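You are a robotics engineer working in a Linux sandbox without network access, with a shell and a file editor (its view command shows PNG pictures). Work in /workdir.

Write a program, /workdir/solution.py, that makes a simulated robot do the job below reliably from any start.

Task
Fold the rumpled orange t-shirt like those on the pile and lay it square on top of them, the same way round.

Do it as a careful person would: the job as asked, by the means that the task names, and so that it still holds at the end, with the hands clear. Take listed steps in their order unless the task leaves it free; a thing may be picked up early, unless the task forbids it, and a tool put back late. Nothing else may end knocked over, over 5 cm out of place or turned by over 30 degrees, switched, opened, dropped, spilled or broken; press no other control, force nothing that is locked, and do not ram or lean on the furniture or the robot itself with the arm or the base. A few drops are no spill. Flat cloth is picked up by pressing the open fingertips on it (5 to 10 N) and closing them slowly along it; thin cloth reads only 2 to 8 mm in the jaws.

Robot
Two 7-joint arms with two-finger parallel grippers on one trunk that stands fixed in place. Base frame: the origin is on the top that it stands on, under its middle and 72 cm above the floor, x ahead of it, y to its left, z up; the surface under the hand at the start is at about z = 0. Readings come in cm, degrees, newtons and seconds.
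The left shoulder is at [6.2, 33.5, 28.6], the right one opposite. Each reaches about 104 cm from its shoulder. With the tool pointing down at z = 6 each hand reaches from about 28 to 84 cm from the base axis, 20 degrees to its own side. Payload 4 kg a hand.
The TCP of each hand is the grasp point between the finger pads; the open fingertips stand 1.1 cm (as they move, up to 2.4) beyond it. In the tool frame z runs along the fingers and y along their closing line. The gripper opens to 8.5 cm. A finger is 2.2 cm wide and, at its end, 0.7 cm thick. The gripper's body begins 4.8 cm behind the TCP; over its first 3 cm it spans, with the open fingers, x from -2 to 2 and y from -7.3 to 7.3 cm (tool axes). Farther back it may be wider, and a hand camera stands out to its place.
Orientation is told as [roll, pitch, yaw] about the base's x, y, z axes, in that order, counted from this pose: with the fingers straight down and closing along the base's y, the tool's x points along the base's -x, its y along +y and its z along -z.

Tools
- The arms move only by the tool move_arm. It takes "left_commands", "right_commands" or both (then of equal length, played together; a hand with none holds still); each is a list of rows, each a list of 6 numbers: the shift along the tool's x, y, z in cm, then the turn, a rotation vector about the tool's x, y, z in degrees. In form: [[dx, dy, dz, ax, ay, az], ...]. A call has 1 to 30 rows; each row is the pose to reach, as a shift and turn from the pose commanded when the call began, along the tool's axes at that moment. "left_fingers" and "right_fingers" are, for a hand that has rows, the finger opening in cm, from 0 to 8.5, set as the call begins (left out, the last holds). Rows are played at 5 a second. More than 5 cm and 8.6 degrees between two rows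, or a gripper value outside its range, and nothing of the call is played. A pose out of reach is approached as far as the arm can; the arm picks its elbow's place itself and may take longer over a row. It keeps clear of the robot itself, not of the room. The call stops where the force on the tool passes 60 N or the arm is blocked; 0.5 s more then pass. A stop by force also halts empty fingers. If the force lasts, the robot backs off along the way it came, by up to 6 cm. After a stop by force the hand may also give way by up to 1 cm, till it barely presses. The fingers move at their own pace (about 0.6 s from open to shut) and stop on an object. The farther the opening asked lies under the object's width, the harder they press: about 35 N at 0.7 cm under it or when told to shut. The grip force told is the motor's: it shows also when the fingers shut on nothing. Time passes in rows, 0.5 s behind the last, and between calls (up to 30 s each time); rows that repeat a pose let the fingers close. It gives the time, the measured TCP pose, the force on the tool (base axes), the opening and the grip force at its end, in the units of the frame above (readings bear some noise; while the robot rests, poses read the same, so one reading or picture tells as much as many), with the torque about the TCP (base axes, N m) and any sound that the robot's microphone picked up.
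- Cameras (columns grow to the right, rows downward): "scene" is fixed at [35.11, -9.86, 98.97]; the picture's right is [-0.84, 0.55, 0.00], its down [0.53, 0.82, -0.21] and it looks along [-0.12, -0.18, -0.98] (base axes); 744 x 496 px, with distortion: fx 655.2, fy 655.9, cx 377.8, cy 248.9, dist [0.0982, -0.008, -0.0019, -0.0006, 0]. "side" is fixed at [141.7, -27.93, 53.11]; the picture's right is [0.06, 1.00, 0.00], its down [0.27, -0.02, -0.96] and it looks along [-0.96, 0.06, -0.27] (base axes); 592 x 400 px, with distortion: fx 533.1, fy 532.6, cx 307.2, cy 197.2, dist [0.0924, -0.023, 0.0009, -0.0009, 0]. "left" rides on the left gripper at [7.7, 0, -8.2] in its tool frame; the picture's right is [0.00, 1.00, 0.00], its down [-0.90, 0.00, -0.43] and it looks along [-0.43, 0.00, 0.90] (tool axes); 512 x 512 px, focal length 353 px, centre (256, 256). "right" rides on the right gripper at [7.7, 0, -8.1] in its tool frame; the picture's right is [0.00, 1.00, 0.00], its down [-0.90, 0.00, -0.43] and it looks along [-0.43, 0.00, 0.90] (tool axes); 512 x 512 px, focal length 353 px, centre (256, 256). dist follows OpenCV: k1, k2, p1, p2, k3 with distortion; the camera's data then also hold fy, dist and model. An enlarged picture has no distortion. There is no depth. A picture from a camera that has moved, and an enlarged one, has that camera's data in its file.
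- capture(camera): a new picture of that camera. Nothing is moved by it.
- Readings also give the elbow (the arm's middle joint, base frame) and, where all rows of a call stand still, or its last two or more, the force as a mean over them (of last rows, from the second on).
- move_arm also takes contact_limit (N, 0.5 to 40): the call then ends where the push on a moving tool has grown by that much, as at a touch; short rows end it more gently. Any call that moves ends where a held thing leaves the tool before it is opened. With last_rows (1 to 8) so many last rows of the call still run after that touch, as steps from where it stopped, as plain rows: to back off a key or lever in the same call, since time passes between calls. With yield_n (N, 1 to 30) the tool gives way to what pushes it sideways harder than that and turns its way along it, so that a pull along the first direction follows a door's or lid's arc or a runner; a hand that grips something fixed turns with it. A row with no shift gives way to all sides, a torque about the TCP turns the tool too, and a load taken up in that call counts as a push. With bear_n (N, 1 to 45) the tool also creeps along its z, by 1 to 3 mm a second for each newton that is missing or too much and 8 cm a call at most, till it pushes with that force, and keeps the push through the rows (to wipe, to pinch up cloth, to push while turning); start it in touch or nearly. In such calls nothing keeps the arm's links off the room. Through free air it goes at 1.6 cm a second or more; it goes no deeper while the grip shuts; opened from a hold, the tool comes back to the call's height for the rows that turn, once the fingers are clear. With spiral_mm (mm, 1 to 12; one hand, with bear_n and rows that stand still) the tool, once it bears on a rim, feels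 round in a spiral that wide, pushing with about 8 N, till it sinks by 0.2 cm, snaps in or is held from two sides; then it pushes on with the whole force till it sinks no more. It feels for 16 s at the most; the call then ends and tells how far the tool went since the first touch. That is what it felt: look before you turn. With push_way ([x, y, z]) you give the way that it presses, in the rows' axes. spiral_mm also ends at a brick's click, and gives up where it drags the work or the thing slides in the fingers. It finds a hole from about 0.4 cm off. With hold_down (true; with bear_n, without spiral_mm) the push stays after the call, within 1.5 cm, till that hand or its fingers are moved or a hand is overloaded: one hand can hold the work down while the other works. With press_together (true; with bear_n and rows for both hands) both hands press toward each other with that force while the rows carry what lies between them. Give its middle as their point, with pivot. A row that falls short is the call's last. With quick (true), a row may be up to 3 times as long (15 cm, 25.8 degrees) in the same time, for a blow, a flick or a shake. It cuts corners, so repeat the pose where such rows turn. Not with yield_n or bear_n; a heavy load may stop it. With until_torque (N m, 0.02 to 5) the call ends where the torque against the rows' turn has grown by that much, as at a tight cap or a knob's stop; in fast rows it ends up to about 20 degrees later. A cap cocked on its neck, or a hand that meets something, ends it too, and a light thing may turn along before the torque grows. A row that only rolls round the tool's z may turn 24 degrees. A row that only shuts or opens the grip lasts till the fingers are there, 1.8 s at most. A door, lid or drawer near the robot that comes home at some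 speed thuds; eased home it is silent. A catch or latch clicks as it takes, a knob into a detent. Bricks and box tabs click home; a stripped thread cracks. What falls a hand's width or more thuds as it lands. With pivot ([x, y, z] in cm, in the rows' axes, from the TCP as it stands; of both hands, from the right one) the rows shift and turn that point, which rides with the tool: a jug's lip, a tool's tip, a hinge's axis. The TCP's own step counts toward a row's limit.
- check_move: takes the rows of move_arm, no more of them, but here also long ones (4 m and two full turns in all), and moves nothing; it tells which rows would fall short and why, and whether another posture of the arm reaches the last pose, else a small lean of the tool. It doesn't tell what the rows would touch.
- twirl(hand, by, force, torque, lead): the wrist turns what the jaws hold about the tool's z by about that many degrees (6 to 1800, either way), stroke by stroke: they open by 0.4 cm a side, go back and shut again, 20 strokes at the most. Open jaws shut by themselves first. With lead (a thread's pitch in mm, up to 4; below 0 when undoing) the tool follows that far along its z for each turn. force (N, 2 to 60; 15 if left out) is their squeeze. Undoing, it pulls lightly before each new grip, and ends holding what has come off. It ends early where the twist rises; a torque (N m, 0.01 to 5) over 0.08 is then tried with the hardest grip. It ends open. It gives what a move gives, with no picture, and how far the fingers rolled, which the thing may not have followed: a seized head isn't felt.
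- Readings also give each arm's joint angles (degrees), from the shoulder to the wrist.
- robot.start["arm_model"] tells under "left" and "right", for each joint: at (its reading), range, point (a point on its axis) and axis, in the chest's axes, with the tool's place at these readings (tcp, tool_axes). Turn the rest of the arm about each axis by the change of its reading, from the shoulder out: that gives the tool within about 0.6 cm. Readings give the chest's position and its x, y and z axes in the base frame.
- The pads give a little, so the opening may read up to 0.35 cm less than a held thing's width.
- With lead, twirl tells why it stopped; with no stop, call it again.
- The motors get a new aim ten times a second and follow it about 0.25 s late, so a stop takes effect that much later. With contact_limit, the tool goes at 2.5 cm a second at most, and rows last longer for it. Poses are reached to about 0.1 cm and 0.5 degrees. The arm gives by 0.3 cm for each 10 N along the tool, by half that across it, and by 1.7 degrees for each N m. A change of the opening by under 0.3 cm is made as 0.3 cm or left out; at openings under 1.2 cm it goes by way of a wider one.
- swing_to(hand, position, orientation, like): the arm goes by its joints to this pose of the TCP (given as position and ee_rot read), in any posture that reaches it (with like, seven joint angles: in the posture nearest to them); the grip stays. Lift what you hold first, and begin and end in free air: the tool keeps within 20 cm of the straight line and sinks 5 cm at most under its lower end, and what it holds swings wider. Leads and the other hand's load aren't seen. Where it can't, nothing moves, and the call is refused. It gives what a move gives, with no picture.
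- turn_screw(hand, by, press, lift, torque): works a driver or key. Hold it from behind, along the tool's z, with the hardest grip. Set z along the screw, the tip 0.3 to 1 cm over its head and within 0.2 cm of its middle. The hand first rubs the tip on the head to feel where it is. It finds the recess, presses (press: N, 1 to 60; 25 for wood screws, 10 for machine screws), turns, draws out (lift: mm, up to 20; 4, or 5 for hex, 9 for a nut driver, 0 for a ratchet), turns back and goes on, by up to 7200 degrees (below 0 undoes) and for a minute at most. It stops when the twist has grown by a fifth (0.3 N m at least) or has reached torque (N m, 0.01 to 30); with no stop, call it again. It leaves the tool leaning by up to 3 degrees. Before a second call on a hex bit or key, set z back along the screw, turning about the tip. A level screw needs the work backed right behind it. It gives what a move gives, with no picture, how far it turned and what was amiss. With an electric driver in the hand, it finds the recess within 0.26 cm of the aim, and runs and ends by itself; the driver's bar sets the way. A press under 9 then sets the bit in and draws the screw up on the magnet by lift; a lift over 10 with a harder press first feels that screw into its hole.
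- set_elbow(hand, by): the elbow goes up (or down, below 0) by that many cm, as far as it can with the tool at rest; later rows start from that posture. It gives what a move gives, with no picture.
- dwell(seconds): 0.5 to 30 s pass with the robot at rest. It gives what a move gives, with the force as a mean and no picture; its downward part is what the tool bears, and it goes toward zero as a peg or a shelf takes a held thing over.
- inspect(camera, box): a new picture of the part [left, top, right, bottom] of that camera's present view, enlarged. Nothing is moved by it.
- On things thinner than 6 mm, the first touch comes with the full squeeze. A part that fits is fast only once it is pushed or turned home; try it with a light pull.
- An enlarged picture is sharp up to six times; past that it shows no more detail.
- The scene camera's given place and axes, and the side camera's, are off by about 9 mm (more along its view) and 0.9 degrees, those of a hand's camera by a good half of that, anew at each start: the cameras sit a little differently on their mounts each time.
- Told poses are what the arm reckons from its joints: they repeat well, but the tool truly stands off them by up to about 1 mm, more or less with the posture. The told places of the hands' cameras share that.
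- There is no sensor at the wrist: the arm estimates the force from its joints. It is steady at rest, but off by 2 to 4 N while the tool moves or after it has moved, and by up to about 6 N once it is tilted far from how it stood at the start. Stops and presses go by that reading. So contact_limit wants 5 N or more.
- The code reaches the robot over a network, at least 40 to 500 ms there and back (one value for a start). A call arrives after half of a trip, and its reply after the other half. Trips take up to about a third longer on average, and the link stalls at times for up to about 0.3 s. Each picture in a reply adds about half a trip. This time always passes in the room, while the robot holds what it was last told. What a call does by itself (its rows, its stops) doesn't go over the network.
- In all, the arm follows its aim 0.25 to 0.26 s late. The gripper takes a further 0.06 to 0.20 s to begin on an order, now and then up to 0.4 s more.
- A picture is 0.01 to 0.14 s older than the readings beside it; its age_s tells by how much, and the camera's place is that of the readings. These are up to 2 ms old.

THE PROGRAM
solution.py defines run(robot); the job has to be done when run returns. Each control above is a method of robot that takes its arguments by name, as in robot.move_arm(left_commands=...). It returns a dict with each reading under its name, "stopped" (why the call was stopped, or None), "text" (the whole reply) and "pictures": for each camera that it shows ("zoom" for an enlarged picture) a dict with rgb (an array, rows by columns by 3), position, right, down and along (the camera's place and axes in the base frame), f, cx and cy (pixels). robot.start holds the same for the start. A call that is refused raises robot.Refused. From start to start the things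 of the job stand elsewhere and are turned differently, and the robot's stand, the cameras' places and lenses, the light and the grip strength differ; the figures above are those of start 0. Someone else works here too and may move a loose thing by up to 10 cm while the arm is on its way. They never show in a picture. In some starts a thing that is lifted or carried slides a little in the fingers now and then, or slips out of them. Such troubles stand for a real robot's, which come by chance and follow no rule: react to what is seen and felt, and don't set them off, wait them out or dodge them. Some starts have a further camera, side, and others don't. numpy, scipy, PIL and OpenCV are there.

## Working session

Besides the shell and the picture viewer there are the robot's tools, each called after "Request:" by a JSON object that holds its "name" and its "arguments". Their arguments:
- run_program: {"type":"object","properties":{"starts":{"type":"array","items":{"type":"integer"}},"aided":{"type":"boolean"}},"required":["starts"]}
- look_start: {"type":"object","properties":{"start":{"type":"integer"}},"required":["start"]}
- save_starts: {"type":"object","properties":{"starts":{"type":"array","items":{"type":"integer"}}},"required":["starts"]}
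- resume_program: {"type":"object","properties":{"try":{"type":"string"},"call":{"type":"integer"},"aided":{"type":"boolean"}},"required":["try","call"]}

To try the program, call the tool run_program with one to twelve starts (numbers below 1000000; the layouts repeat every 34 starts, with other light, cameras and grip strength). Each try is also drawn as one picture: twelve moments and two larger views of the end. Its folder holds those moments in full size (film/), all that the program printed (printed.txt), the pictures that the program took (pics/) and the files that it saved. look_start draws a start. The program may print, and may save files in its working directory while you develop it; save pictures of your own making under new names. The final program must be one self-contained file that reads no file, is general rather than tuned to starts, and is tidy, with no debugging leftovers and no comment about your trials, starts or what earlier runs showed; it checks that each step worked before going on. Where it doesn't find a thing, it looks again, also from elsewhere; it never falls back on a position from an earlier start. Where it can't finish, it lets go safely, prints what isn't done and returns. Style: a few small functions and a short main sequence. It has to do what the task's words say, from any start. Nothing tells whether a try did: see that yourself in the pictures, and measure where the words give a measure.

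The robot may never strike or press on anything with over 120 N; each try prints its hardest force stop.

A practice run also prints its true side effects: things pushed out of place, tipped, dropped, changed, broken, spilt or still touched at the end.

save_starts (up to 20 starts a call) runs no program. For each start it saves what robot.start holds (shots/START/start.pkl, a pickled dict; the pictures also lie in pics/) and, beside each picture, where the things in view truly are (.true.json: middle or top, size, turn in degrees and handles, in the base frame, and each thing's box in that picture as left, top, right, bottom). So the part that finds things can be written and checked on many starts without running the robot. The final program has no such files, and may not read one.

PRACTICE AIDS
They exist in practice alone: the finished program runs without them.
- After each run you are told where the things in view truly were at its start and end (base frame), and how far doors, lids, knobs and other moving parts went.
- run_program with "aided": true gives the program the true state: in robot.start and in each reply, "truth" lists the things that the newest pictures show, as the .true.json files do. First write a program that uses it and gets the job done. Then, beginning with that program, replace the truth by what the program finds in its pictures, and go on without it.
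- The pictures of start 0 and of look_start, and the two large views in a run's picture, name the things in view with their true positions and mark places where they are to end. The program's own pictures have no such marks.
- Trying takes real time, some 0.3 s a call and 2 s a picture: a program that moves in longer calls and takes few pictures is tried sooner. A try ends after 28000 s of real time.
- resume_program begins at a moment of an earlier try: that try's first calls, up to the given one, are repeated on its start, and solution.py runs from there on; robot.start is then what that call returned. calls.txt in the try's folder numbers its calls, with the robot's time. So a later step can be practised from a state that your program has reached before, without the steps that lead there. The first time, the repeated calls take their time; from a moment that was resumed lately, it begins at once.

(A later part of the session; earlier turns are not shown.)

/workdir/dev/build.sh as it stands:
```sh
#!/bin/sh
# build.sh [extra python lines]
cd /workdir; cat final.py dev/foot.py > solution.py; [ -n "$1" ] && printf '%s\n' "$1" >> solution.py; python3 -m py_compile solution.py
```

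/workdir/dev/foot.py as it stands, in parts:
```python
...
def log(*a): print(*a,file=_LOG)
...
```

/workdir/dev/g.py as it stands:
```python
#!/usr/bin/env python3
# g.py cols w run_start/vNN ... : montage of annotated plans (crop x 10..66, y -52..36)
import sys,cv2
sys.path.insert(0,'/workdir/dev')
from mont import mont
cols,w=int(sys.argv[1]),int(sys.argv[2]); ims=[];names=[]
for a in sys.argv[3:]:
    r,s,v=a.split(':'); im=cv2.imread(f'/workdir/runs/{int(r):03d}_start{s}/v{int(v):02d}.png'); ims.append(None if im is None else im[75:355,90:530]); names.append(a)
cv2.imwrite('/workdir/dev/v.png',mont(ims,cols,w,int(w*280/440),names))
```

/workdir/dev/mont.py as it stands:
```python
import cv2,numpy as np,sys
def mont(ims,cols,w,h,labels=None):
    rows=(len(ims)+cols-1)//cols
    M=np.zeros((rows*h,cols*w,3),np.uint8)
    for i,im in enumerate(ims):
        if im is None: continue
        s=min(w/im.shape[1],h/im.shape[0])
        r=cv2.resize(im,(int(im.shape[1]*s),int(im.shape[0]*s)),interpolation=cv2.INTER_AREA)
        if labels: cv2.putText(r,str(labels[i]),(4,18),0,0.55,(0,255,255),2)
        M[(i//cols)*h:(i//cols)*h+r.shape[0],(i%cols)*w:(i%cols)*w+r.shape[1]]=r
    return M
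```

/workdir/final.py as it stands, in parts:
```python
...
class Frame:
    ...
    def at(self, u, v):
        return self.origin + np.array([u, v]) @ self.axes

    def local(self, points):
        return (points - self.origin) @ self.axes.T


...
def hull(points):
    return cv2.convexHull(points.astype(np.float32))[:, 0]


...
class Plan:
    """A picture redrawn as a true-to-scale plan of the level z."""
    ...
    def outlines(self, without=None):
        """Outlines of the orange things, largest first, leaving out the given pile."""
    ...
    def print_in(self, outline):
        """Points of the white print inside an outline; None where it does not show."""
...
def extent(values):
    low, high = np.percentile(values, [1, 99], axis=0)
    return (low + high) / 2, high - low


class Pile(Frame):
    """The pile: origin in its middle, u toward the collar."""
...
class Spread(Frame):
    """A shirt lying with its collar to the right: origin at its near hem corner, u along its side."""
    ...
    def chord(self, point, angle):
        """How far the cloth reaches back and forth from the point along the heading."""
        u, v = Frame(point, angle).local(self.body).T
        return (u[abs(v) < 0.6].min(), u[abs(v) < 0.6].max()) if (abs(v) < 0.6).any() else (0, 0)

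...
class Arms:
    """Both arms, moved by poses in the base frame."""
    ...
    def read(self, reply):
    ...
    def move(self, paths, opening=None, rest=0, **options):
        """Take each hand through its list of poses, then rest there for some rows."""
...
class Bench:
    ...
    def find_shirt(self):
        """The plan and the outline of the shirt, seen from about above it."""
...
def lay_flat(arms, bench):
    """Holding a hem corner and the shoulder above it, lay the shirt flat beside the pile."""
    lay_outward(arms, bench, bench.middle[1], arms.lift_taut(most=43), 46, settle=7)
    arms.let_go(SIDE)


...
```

View /workdir/dev/v.png

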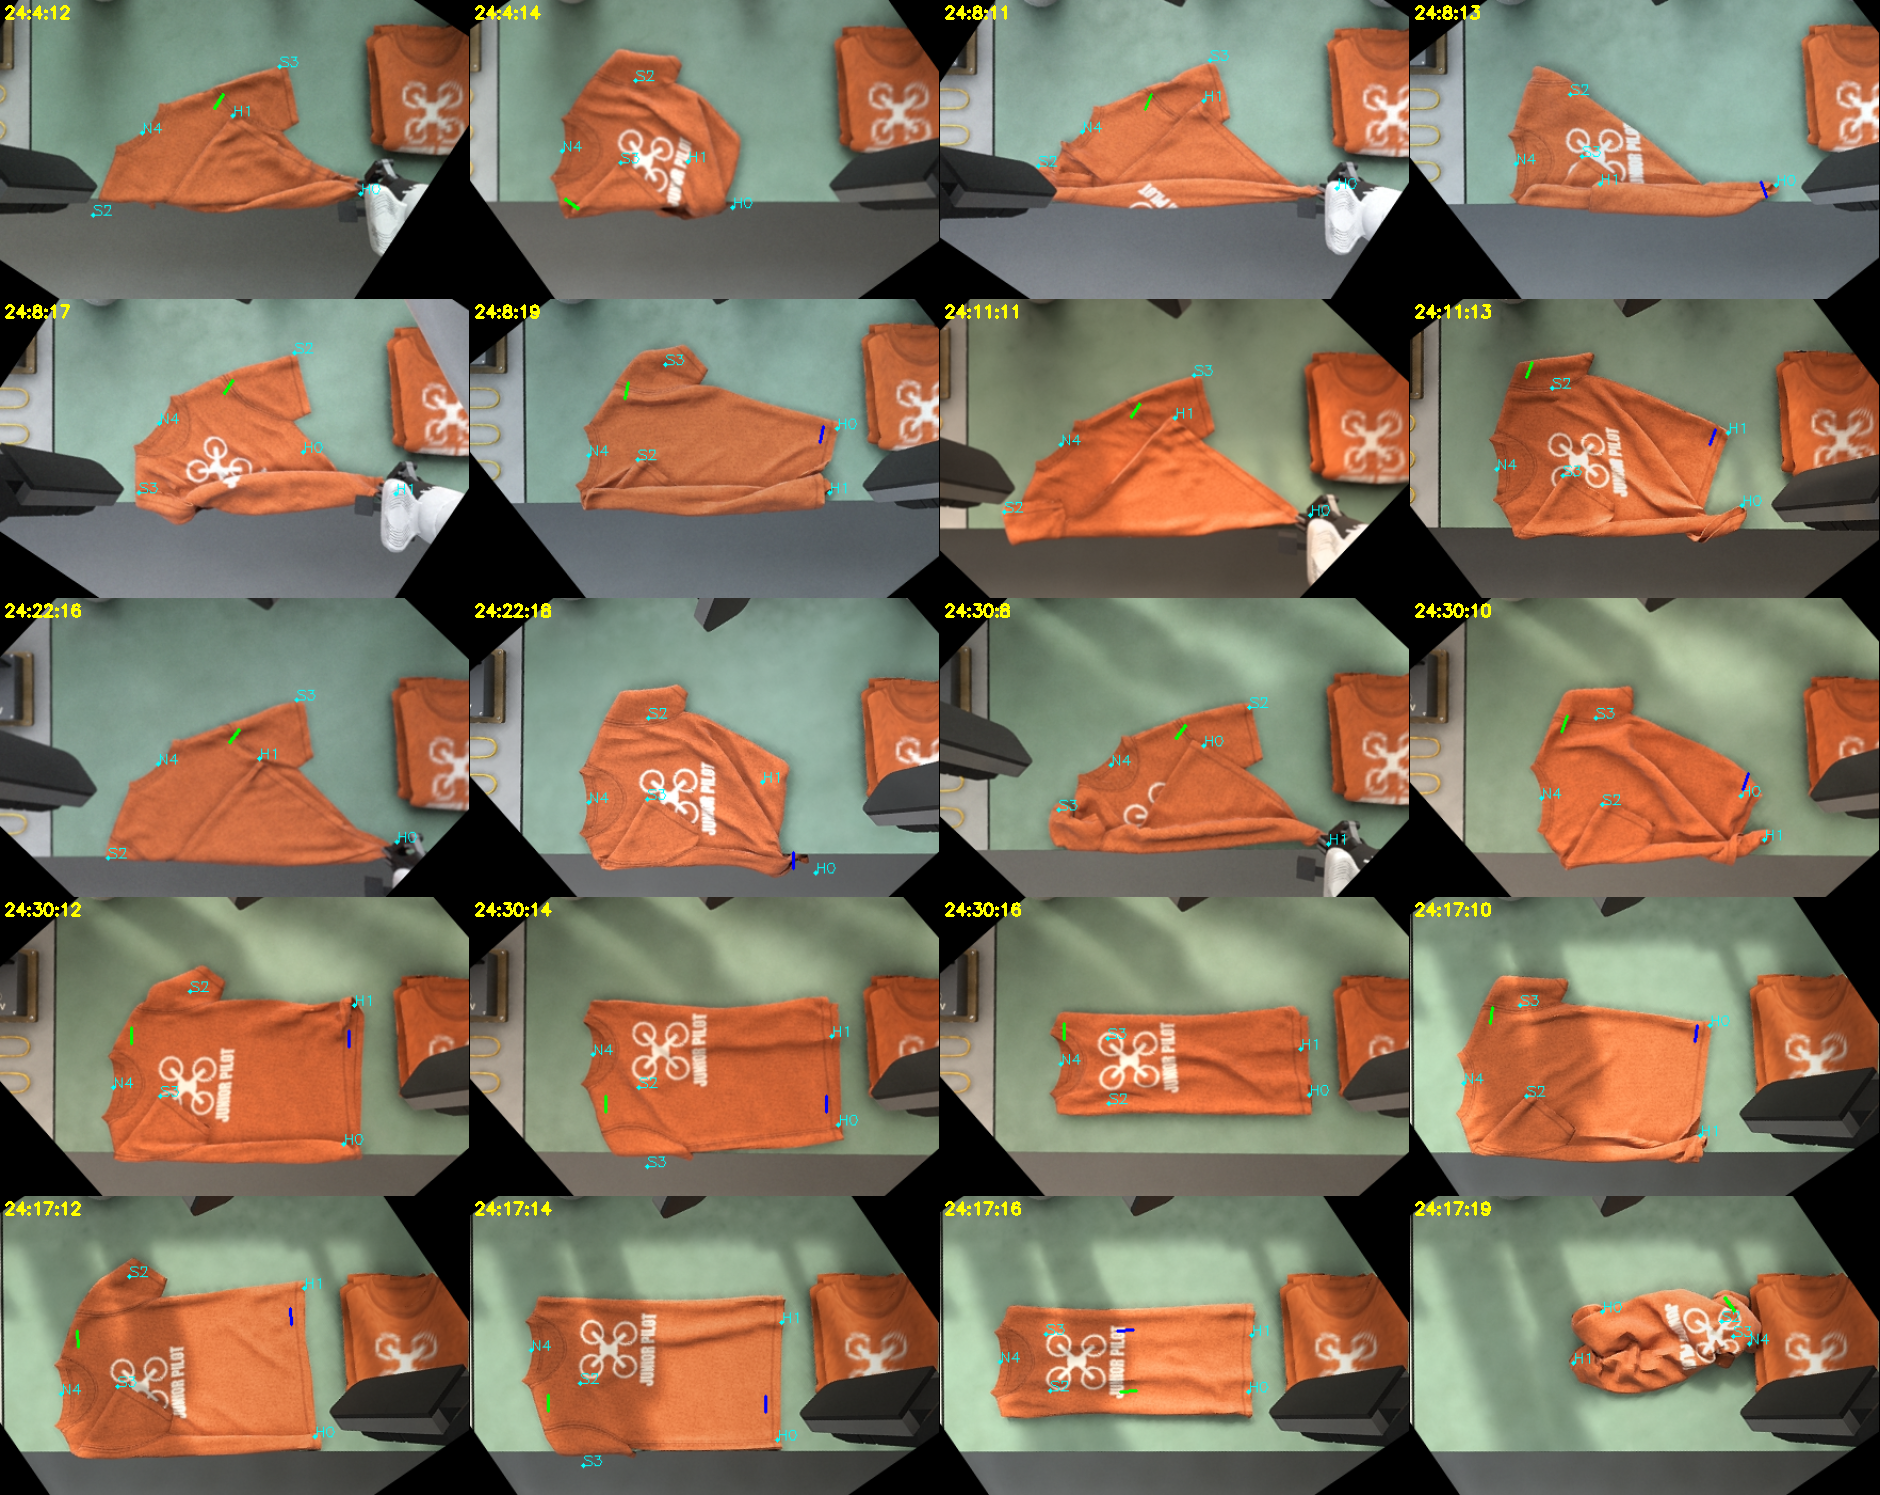

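View /workdir/dev/v1.png

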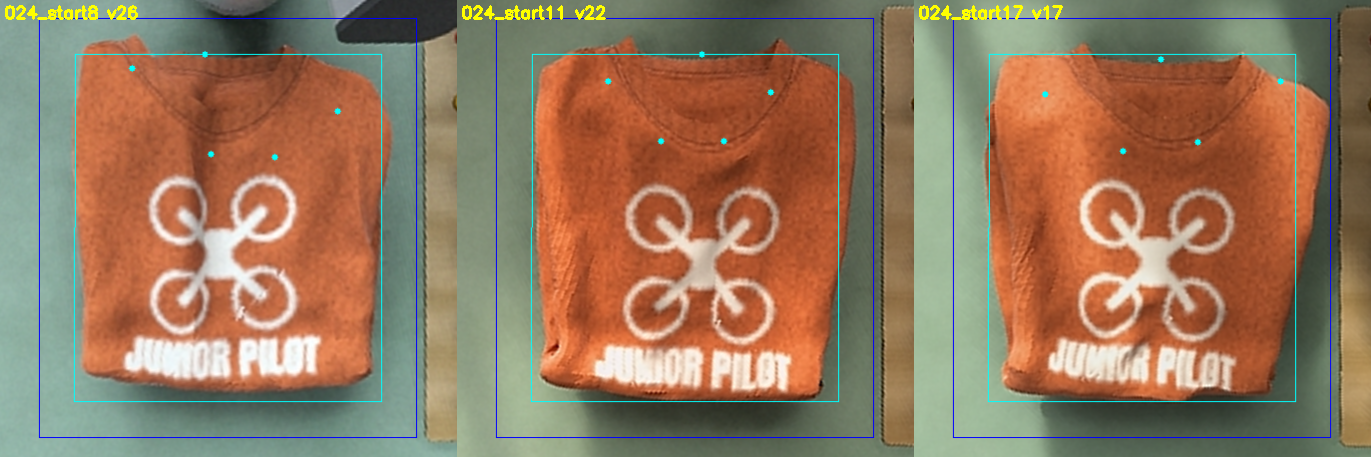

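```bash
cd /workdir && cat > dev/t7.py <<'EOF'
import sys; sys.path.insert(0,'/workdir/dev')
from t4 import *
def steps(runs):
  for r in runs:
    for d in sorted(glob.glob(f'/workdir/runs/{r}_start*')):
        L=open(d+'/log.txt').read().split('\n'); pile=None; last=None
        for i,l in enumerate(L):
            if l.startswith('PILE'):
                p=[float(v) for v in re.findall(r'-?[\d.]+',l)]; pile=Pile(p[:2],p[2],np.array(p[3:5]),p[5])
            if l.startswith('LOOK'): last=l.split()[1]
            if l.startswith('STEP'): yield d,l.split()[1],last,pile,L[i:]
def load(d,v): return pickle.load(open(f'{d}/{v}.pkl','rb'))
if __name__=='__main__':
  for d,step,v,pile,L in steps(['022','023','024']):
    if step in('halve_onto_pile','tuck_far_side'):
        plan=Plan(load(d,v)[0]); o=plan.outlines(without=pile)[0]; s=Spread(plan,o)
        ch=np.array([s.chord(s.at(u,0),s.angle+90) for u in(3,12,23,31,39)])
        print(d[-11:],step[:8],'ang %.1f'%s.angle,'near',ch[:,0],'mid',ch.mean(1),'w',ch[:,1]-ch[:,0],'print',s.print_at,'collar %.1f'%s.collar)
    if step=='tuck_near_side':
        k=[i for i,l in enumerate(L) if l.startswith('PINCH')][0]; print(d[-11:],'near',L[k][-10:],[re.search(r'F \[[^]]*\]',l)[0] for l in L[k+1:k+3] if 'F [' in l])
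    if step=='lies_square':
        v=[l for l in L if l.startswith('LOOK')][0].split()[1]; pic,t=load(d,v)
        plan=Plan(pic,pile.top+2); o=min(plan.outlines(),key=lambda f:norm(f.mean(0)-pile.origin)); u,w=pile.local(o).T
        c=pile.local(np.array(t['own_corners']+[t['neck']])[:,:2])
        print('      packet',[(round(float(w[abs(u-a)<.5].min()),1),round(float(w[abs(u-a)<.5].max()),1)) for a in(8,0,-9)],'print',extent(pile.local(plan.print_in(hull(o))))[0],'neck',c[4],'hem',c[0],c[1])
EOF
python3 dev/t7.py
```

```text
/022_start1 near  span 40.4 ['F [1.2, -1.7, -0.3]', 'F [2.1, -0.1, 3.6]']
022_start16 near  span 39.8 ['F [-0.2, -0.9, 1.1]', 'F [-0.3, 0.4, 1.8]']
022_start16 tuck_far ang -85.9 near [-0.2  0.1 -0.4 -1.6 -3. ] mid [12.7 12.4 11.6 10.9  9.6] w [25.9 24.5 24.1 25.1 25.3] print [30.8  8.6] collar 6.4
022_start16 halve_on ang -87.3 near [ 0.  -0.  -0.3 -0.9 -1.9] mid [9.  8.8 8.6 8.1 7.8] w [18.  17.7 17.9 18.1 19.3] print [31.2  9.2] collar 7.4
      packet [(-10.9, 9.9), (-9.9, 9.7), (-8.9, 9.1)] print [-4.7  0.6] neck [11.7 -0.9] hem [9.9 3.2] [ 9.7 -4. ]
/022_start9 near  span 40.0 ['F [1.5, 0.2, 0.6]', 'F [0.1, 1.2, 1.0]']
/022_start9 tuck_far ang -88.2 near [-0.2  0.1 -0.2 -0.9 -1.1] mid [14.  13.9 13.2 13.5 13.5] w [28.4 27.6 26.8 28.8 29.2] print [30.4  8.3] collar 6.8
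/022_start9 halve_on ang -88.0 near [-0.  -0.1 -0.1 -0.4 -0.4] mid [9.7 9.4 9.3 9.  9.1] w [19.4 19.  18.8 18.6 19. ] print [30.7  9. ] collar 8.4
      packet [(-10.1, 10.3), (-10.1, 9.7), (-9.5, 9.1)] print [-3.2 -0.6] neck [12.1 -0.5] hem [9.6 6. ] [ 9.  -2.4]
/023_start0 near  span 40.1 ['F [0.7, 1.4, 1.3]', 'F [0.8, -0.1, -0.1]']
/023_start0 tuck_far ang -88.9 near [-0.1 -0.  -0.3 -0.4 -0.8] mid [13.9 14.1 13.8 13.9 13.8] w [28.  28.2 28.2 28.6 29.2] print [31.  9.] collar 8.6
/023_start0 halve_on ang -88.2 near [ 0.1 -0.   0.  -0.  -0.5] mid [10.8 10.4 10.3 10.1  9.9] w [21.4 20.8 20.4 20.2 20.8] print [30.9 10.1] collar 10.0
      packet [(-11.0, 11.6), (-10.6, 10.8), (-9.8, 10.0)] print [-3.5 -0.2] neck [12.   0.5] hem [9.3 7.7] [10.1 -6.1]
023_start12 near  span 40.0 ['F [-1.2, -0.8, 1.2]', 'F [1.6, 1.7, 0.6]']
023_start12 tuck_far ang -89.5 near [-0.2  0.1 -0.2 -0.7 -1. ] mid [13.3 13.4 13.1 13.  12.4] w [27.  26.6 26.6 27.4 26.8] print [30.8  8.8] collar 8.4
023_start12 halve_on ang -89.2 near [ 0.1  0.1 -0.2 -0.5 -0.6] mid [10.3 10.2  9.7  9.5  9.6] w [20.4 20.2 19.8 20.  20.4] print [31.1  9.7] collar 9.9
      packet [(-11.4, 10.8), (-10.8, 10.0), (-9.4, 9.4)] print [-3.8 -0. ] neck [12.1 -0.1] hem [9.8 6.9] [ 8.1 -8.2]
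/023_start5 near  span 40.6 ['F [0.6, -0.9, 2.3]', 'F [1.6, -1.1, 1.8]']
/023_start5 tuck_far ang -88.0 near [ 0.   0.1 -0.3 -0.8 -1.3] mid [13.5 13.3 12.8 12.4 11.9] w [27.  26.4 26.2 26.4 26.2] print [30.6  9.4] collar 8.0
/023_start5 halve_on ang -87.3 near [-0.1  0.1 -0.2 -0.8 -1.6] mid [10.2  9.9  9.5  9.   8.7] w [20.5 19.7 19.5 19.7 20.7] print [30.7 10.1] collar 8.5
      packet [(-11.1, 11.5), (-10.3, 10.7), (-9.1, 9.9)] print [-3.6  0.8] neck [12.1  0.7] hem [9.9 5.1] [ 9.7 -6.1]
024_start11 near  span 40.5 ['F [0.1, 1.5, 3.3]', 'F [0.1, 1.2, 2.1]']
024_start11 tuck_far ang -89.8 near [ 0.1  0.1 -0.2 -0.2 -0.4] mid [13.2 13.2 12.8 13.1 12.6] w [26.2 26.2 26.  26.6 26. ] print [30.4  8.5] collar 9.1
024_start11 halve_on ang -90.2 near [ 0.1 -0.   0.   0.3  0.1] mid [10.3 10.1 10.  10.1 10.3] w [20.4 20.2 20.  19.6 20.4] print [30.9  9.5] collar 10.7
      packet [(-11.6, 10.2), (-11.2, 10.2), (-9.6, 10.0)] print [-4.2 -0.5] neck [12.2 -1.2] hem [10.3  5.4] [ 9.5 -6. ]
024_start17 near  span 40.4 ['F [1.8, 0.2, 0.4]', 'F [1.7, -1.0, 0.4]']
024_start17 tuck_far ang -87.4 near [-0.1  0.1 -0.2 -0.8 -1.3] mid [14.2 14.1 13.8 13.7 13.3] w [28.7 28.1 28.1 28.9 29.3] print [30.2  8.8] collar 7.6
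024_start17 halve_on ang -87.0 near [-0.1  0.  -0.1 -0.4 -1.2] mid [10.3 10.1  9.6  9.3  8.9] w [20.7 20.1 19.5 19.2 20.1] print [30.9  9.6] collar 8.1
      packet [(-12.9, 10.7), (-11.7, 10.3), (-9.3, 9.3)] print [-4. -0.] neck [11.8 -1.3] hem [9.4 6.8] [10.3 -9.7]
024_start30 near  span 40.6 ['F [0.5, 0.2, -0.3]', 'F [0.9, -0.8, 0.2]']
024_start30 tuck_far ang -83.5 near [-0.1  0.1 -0.5 -2.  -3.7] mid [13.4 13.6 12.9 12.6 11. ] w [27.  27.  26.7 29.1 29.3] print [31.5  7. ] collar 4.7
/024_start8 near  span 41.0 ['F [0.7, -0.2, 0.9]', 'F [0.5, 0.6, 2.7]']
/024_start8 tuck_far ang -89.9 near [ 0.1 -0.1 -0.1  0.1  0.1] mid [13.6 13.5 13.7 14.1 14.1] w [27.  27.2 27.6 28.  28. ] print [30.9  9.7] collar 10.6
/024_start8 halve_on ang -91.5 near [ 0.2 -0.2  0.1  0.7  0.9] mid [10.1 10.  10.3 10.7 11.2] w [19.8 20.4 20.4 20.  20.6] print [30.8 10.7] collar 13.1
      packet [(-11.0, 10.6), (-10.4, 10.4), (-9.8, 10.0)] print [-3.5  0.4] neck [12.2  1.6] hem [11.2  6.7] [ 8.2 -7.7]
```

```bash
cd /workdir && python3 - <<'EOF'
import pickle
s=pickle.load(open('shots/0/start.pkl','rb'))
m=s['arm_model']['left']
print([j['range'] for j in (m['joints'] if isinstance(m,dict) and 'joints' in m else m)] if not isinstance(m,dict) or 'joints' in m else m.keys())
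EOF
grep -a -B6 -A9 "STEP lay_flat call 46" runs/024_start30/log.txt | cut -c1-150; sed -n 44,49p runs/024_start30/calls.txt | cut -c1-150; cat dev/x1.py | head -30; grep -a PILE runs/024_start30/log.txt | head -1
```

```text
dict_keys(['at', 'range', 'point', 'axis', 'slides', 'tcp', 'tool_axes'])
RESULT free_corner (array([29.8,  5.6]), np.float64(0.28211098176173827))
    43 r [34.9 -6.7  3.5] F [-0.6, -0.3, -0.5] w 4.52 n 11 t106 r22 [ 28  38 -18 116  22  28 -11] 
    44 r [35.  -6.7  2.4] F [-1.0, -1.0, 9.7] w 4.29 n 9 t109 r19 [ 29  39 -17 116  23  27 -12] 
    45 r [35.1 -6.6  2.6] F [-0.2, -1.2, 11.5] w 0.55 n 3 t115 r57 [ 29  39 -17 116  23  27 -11] 
    46 r [34.9 -6.7  3.4] F [-0.2, -0.5, 0.0] w 0.32 n 1 t116 r12 [ 29  38 -18 116  22  29 -11] 
PINCH {'right': ([35.2, -6.8], -128, 0.32)} span 34.1
STEP lay_flat call 46
    47 l [56.  20.2 24. ] F [0.0, 0.1, -2.2] w 0.35 n 7 t119 r15 [16 31  4 76 -2 72 80] 
    47 r [34.9 -6.7 24. ] F [-0.1, -0.3, -0.9] w 0.32 n 7 t119 r15 [ 19  17 -28 100   9  63   1] 
TENSION -0.2 span 34.2 0.35 0.32
    48 l [56.7 21.1 23.9] F [-1.3, -1.1, -2.1] w 0.35 n 3 t120 r9 [15 31  4 75 -2 72 81] 
    48 r [34.1 -7.6 24. ] F [1.0, 0.2, -1.6] w 0.32 n 3 t120 r9 [ 18  16 -28 102   8  63   1] 
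TENSION 1.2 span 36.5 0.35 0.32
    49 l [57.6 22.  24. ] F [-1.9, -1.9, -1.2] w 0.35 n 3 t121 r10 [14 32  4 74 -2 73 83] 
    49 r [33.4 -8.7 24. ] F [1.7, 2.2, -0.2] w 0.32 n 3 t121 r10 [ 17  14 -28 104   7  62   3] 
TENSION 2.7 span 39.1 0.35 0.32
44 109.0 s move_arm
45 115.1 s move_arm
46 116.5 s move_arm
47 118.7 s move_arm
48 120.0 s move_arm
49 121.3 s move_arm
def side_shot(arms, tag):
    arms.robot.dwell(seconds=0.6)
    pic = arms.robot.capture(camera='left')['pictures']['left']
    cv2.imwrite('side_%s.png' % tag, pic['rgb'][..., ::-1]); t = _D.truth
    log('HANG', tag, t and (t['own_corners'], t['neck'], t['lies_open']), arms.reply['right_width'])
def quick(arms, hand, shifts):
    axes = tool_axes(arms.pose[hand])
    arms.read(arms.robot.move_arm(**{hand + '_commands': [np.r_[np.array(s, float) @ axes, 0, 0, 0].tolist() for s in shifts]}, quick=True))
def _run(robot):
    arms = Arms(robot); arms.home()
    plan = Plan(arms.look('left', np.array([30., -12.])))
    outline = min(plan.outlines(), key=lambda o: o[:, 1].mean())
    plan = Plan(arms.look('left', np.maximum(outline.mean(0), [28, -35])))
    outline = min(plan.outlines(), key=lambda o: o[:, 1].mean())
    pinch_tip(arms, 'right', outline, best_tip(outline))
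    arms.move({'left': [[45, 42, 45, 90, 0, -45], [40, 38, 55, 90, 0, -80]]})
    arms.move({'right': [raised(arms.pose['right'], 20), [36, -15, 64, 250]]}, rest=3)
    side_shot(arms, 'a')
    quick(arms, 'right', [[0, 0, z] for z in (-6, 8, 8, -6, -6, 8, 8, -6, -6, 8, 8, 0, 0)])
    side_shot(arms, 'b')
    quick(arms, 'right', [[0, y, 0] for y in (-7, 7, 7, -7, -7, 7, 7, -7, -7, 7, 7, 0, 0)])
    side_shot(arms, 'c')
    quick(arms, 'right', [[0, 0, z] for z in (8, 8, -6, -20, -6, 8, 8, -6, -20, -6, 8, 0, 0)])
    side_shot(arms, 'd')
PILE [37.  32.3] 180.0 [23.2 21. ] top 4.03 edge 58.7 lens [-6.6  2.9]
```

```bash
cd /workdir && python3 - <<'EOF'
import pickle
s=pickle.load(open('shots/0/start.pkl','rb'))
print(s['arm_model']['left']['range'])
EOF
cp final.py dev/final_024.py
cat > dev/x5.py <<'EOF'
class _B(Bench):
    def __init__(s,arms,edge,py):
        s.arms=arms; s.turns=0; s.edge=edge; s.pile=Pile([edge-21,py+.3],180,np.array([23.2,21.]),4.)
def _run(robot):
    arms=Arms(robot); arms.holding={'left','right'}; b=_B(arms,EDGE,PY)
    arms.move({"left": [arms.pose["left"] + [0, 0, 6, TWIST, 0, 0]]})
    lay_flat(arms,b)
    Spread(*b.find_shirt())
EOF
dev/build.sh "$(cat dev/x5.py; echo 'EDGE,PY,TWIST=58,32,120')"
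```

```text
[[-175.0, 175.0], [-126.0, 126.0], [-175.0, 175.0], [2.0, 145.0], [-175.0, 175.0], [-117.0, 117.0], [-175.0, 175.0]]
```

Request:
{"name": "resume_program", "arguments": {"try": "024_start30", "call": 46, "aided": true}}

```text
start 30: the program ran to its end; ended at 145 s after 13 calls; force stops 0; side effects: none; picture: runs/025_start30/film.png
truly, at the start (base frame, cm): orange t-shirt middle [29.0, -7.7, 3.3], its own corners (two of the hem, then the upper outer ends) [[31.5, -3.2, 3.5], [32.5, -5.5, 0.1], [28.3, -11.7, 0.1], [26.4, 4.0, 1.1]], the middle of its top edge [22.7, -7.1, 0.2], 17% lying open
truly, at the end (base frame, cm): orange t-shirt middle [48.4, -7.9, 0.8], its own corners (two of the hem, then the upper outer ends) [[60.6, -10.6, -1.3], [55.0, 16.4, 2.4], [48.4, -16.4, 1.3], [30.3, -16.1, 0.1]], the middle of its top edge [46.9, -26.6, 0.2], 49% lying open; wiring chart middle [5.1, -70.0, 13.3], turned 90.0 degrees
```

```bash
cd /workdir; cut -c1-150 runs/025_start30/log.txt; ls runs/025_start30 runs/025_start30/film; python3 dev/g.py 3 600 24:30:8 24:30:10 25:30:1
```

```text
    1 l [56.  20.1  9.9] F [-0.2, -1.0, -0.6] w 0.35 n 15 t120 r26 [ 35  43  36  89 -29  56 -17] 
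STEP lay_flat call 1
    2 l [56.  20.1 23.9] F [-1.2, 1.0, -0.4] w 0.35 n 7 t122 r14 [ 37  34  41  78 -22  75 -23] 
    2 r [34.9 -6.8 24. ] F [0.2, 1.2, -0.7] w 0.32 n 7 t122 r14 [ 19  17 -28 100   8  63   1] 
TENSION 0.5 span 34.2 0.35 0.32
    3 l [56.8 21.1 24. ] F [-2.8, -0.5, -0.5] w 0.35 n 3 t124 r9 [ 35  35  40  76 -22  76 -22] 
    3 r [34.2 -7.6 23.9] F [0.5, 2.3, -0.5] w 0.32 n 3 t124 r9 [ 19  16 -28 102   8  63   1] 
TENSION 2.1 span 36.5 0.35 0.32
    4 l [57.5 22.1 24.1] F [-2.7, -1.9, -0.5] w 0.35 n 3 t125 r9 [ 34  35  40  75 -23  76 -20] 
    4 r [33.3 -8.6 24. ] F [2.0, 2.8, -0.7] w 0.32 n 3 t125 r9 [ 17  14 -29 105   7  62   2] 
TENSION 3.3 span 39.1 0.35 0.32
    5 l [57.9 22.6 23.9] F [-2.5, -1.3, -0.9] w 0.35 n 3 t126 r11 [ 33  36  40  74 -23  77 -20] 
    5 r [33.  -9.1 24.1] F [2.7, 2.6, -1.1] w 0.32 n 3 t126 r11 [ 17  13 -29 105   7  62   3] 
TENSION 3.1 span 40.3 0.35 0.32
    6 l [58.3 23.  24. ] F [-1.9, -2.2, -0.2] w 0.35 n 3 t128 r9 [ 32  36  40  74 -23  77 -19] 
    6 r [32.6 -9.5 24. ] F [3.2, 3.3, -1.1] w 0.32 n 3 t128 r9 [ 16  12 -29 106   6  62   4] 
TENSION 3.7 span 41.5 0.35 0.32
    7 l [58.5 23.4 23.9] F [-4.1, -3.0, 0.0] w 0.35 n 3 t129 r9 [ 31  37  40  73 -23  77 -19] 
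    7 r [ 32.3 -10.   24. ] F [3.7, 4.8, -0.7] w 0.32 n 3 t129 r9 [ 16  12 -29 107   6  61   4] 
TENSION 5.5 span 42.5 0.35 0.32
    8 l [54.2 14.7  6.5] F [-0.5, -3.4, -1.8] w 0.35 n 30 t136 r56 [ 40  46  33  91 -31  51 -60] 
    8 r [ 53.8 -27.2   6.5] F [-0.1, 4.0, -0.7] w 0.32 n 30 t136 r56 [ -1  41 -12  96  11  43  74] 
    9 l [55.6 14.7  4.1] F [-0.3, -1.5, -0.1] w 0.35 n 2 t137 r11 [ 38  49  32  89 -32  49 -60] 
    9 r [ 55.6 -27.    4. ] F [-0.8, 2.1, -0.9] w 0.32 n 2 t137 r11 [  0  45 -11  94  12  42  73] 
    10 l [55.5 14.9  4. ] F [-0.8, 0.3, -0.5] w 3.48 n 3 t139 r14 [ 38  50  32  89 -32  49 -60] 
    10 r [ 55.5 -27.2   4. ] F [-0.1, -0.6, -0.9] w 3.51 n 3 t139 r14 [ -1  45 -12  94  12  41  73] 
    11 l [55.6 14.9 16. ] F [-1.4, 0.2, -1.1] w 3.48 n 3 t140 r9 [ 41  40  38  83 -26  65 -64] 
    11 r [ 55.5 -27.2  16. ] F [0.4, 0.7, -2.1] w 3.51 n 3 t140 r9 [ -2  34 -14  88   9  58  76] 
    12 l [34.8  0.4 47.3] F [-0.7, 1.4, 1.0] w 8.53 n 19 t145 r9 [60 -1 12 83  0 73  0] 
    12 r [ 29.9 -63.9  42.1] F [-0.3, 0.3, -0.9] w 8.53 n 19 t145 r9 [-34  10  23  74  -4  95   4] 
LOOK v01 call 13 left [37.  -2.2] 58 ([[60.6, -10.6, -1.3], [55.0, 16.4, 2.4], [48.4, -16.4, 1.3], [30.3, -16.1, 0.1]], [46.9, -26.6, 0.2], 0.49, 3.8)
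SPREAD {'origin': [22.4, -6.4], 'angle': -57.1, 'flat': 0.0, 'smooth': 0.0}
runs/025_start30:
calls.txt
film
film.png
log.txt
pics
printed.txt
solution.py
v01.pkl
v01.png

runs/025_start30/film:
00_0s.png
01_17s.png
02_30s.png
03_48s.png
04_60s.png
05_74s.png
06_86s.png
07_96s.png
08_109s.png
09_122s.png
10_137s.png
11_145s.png
```

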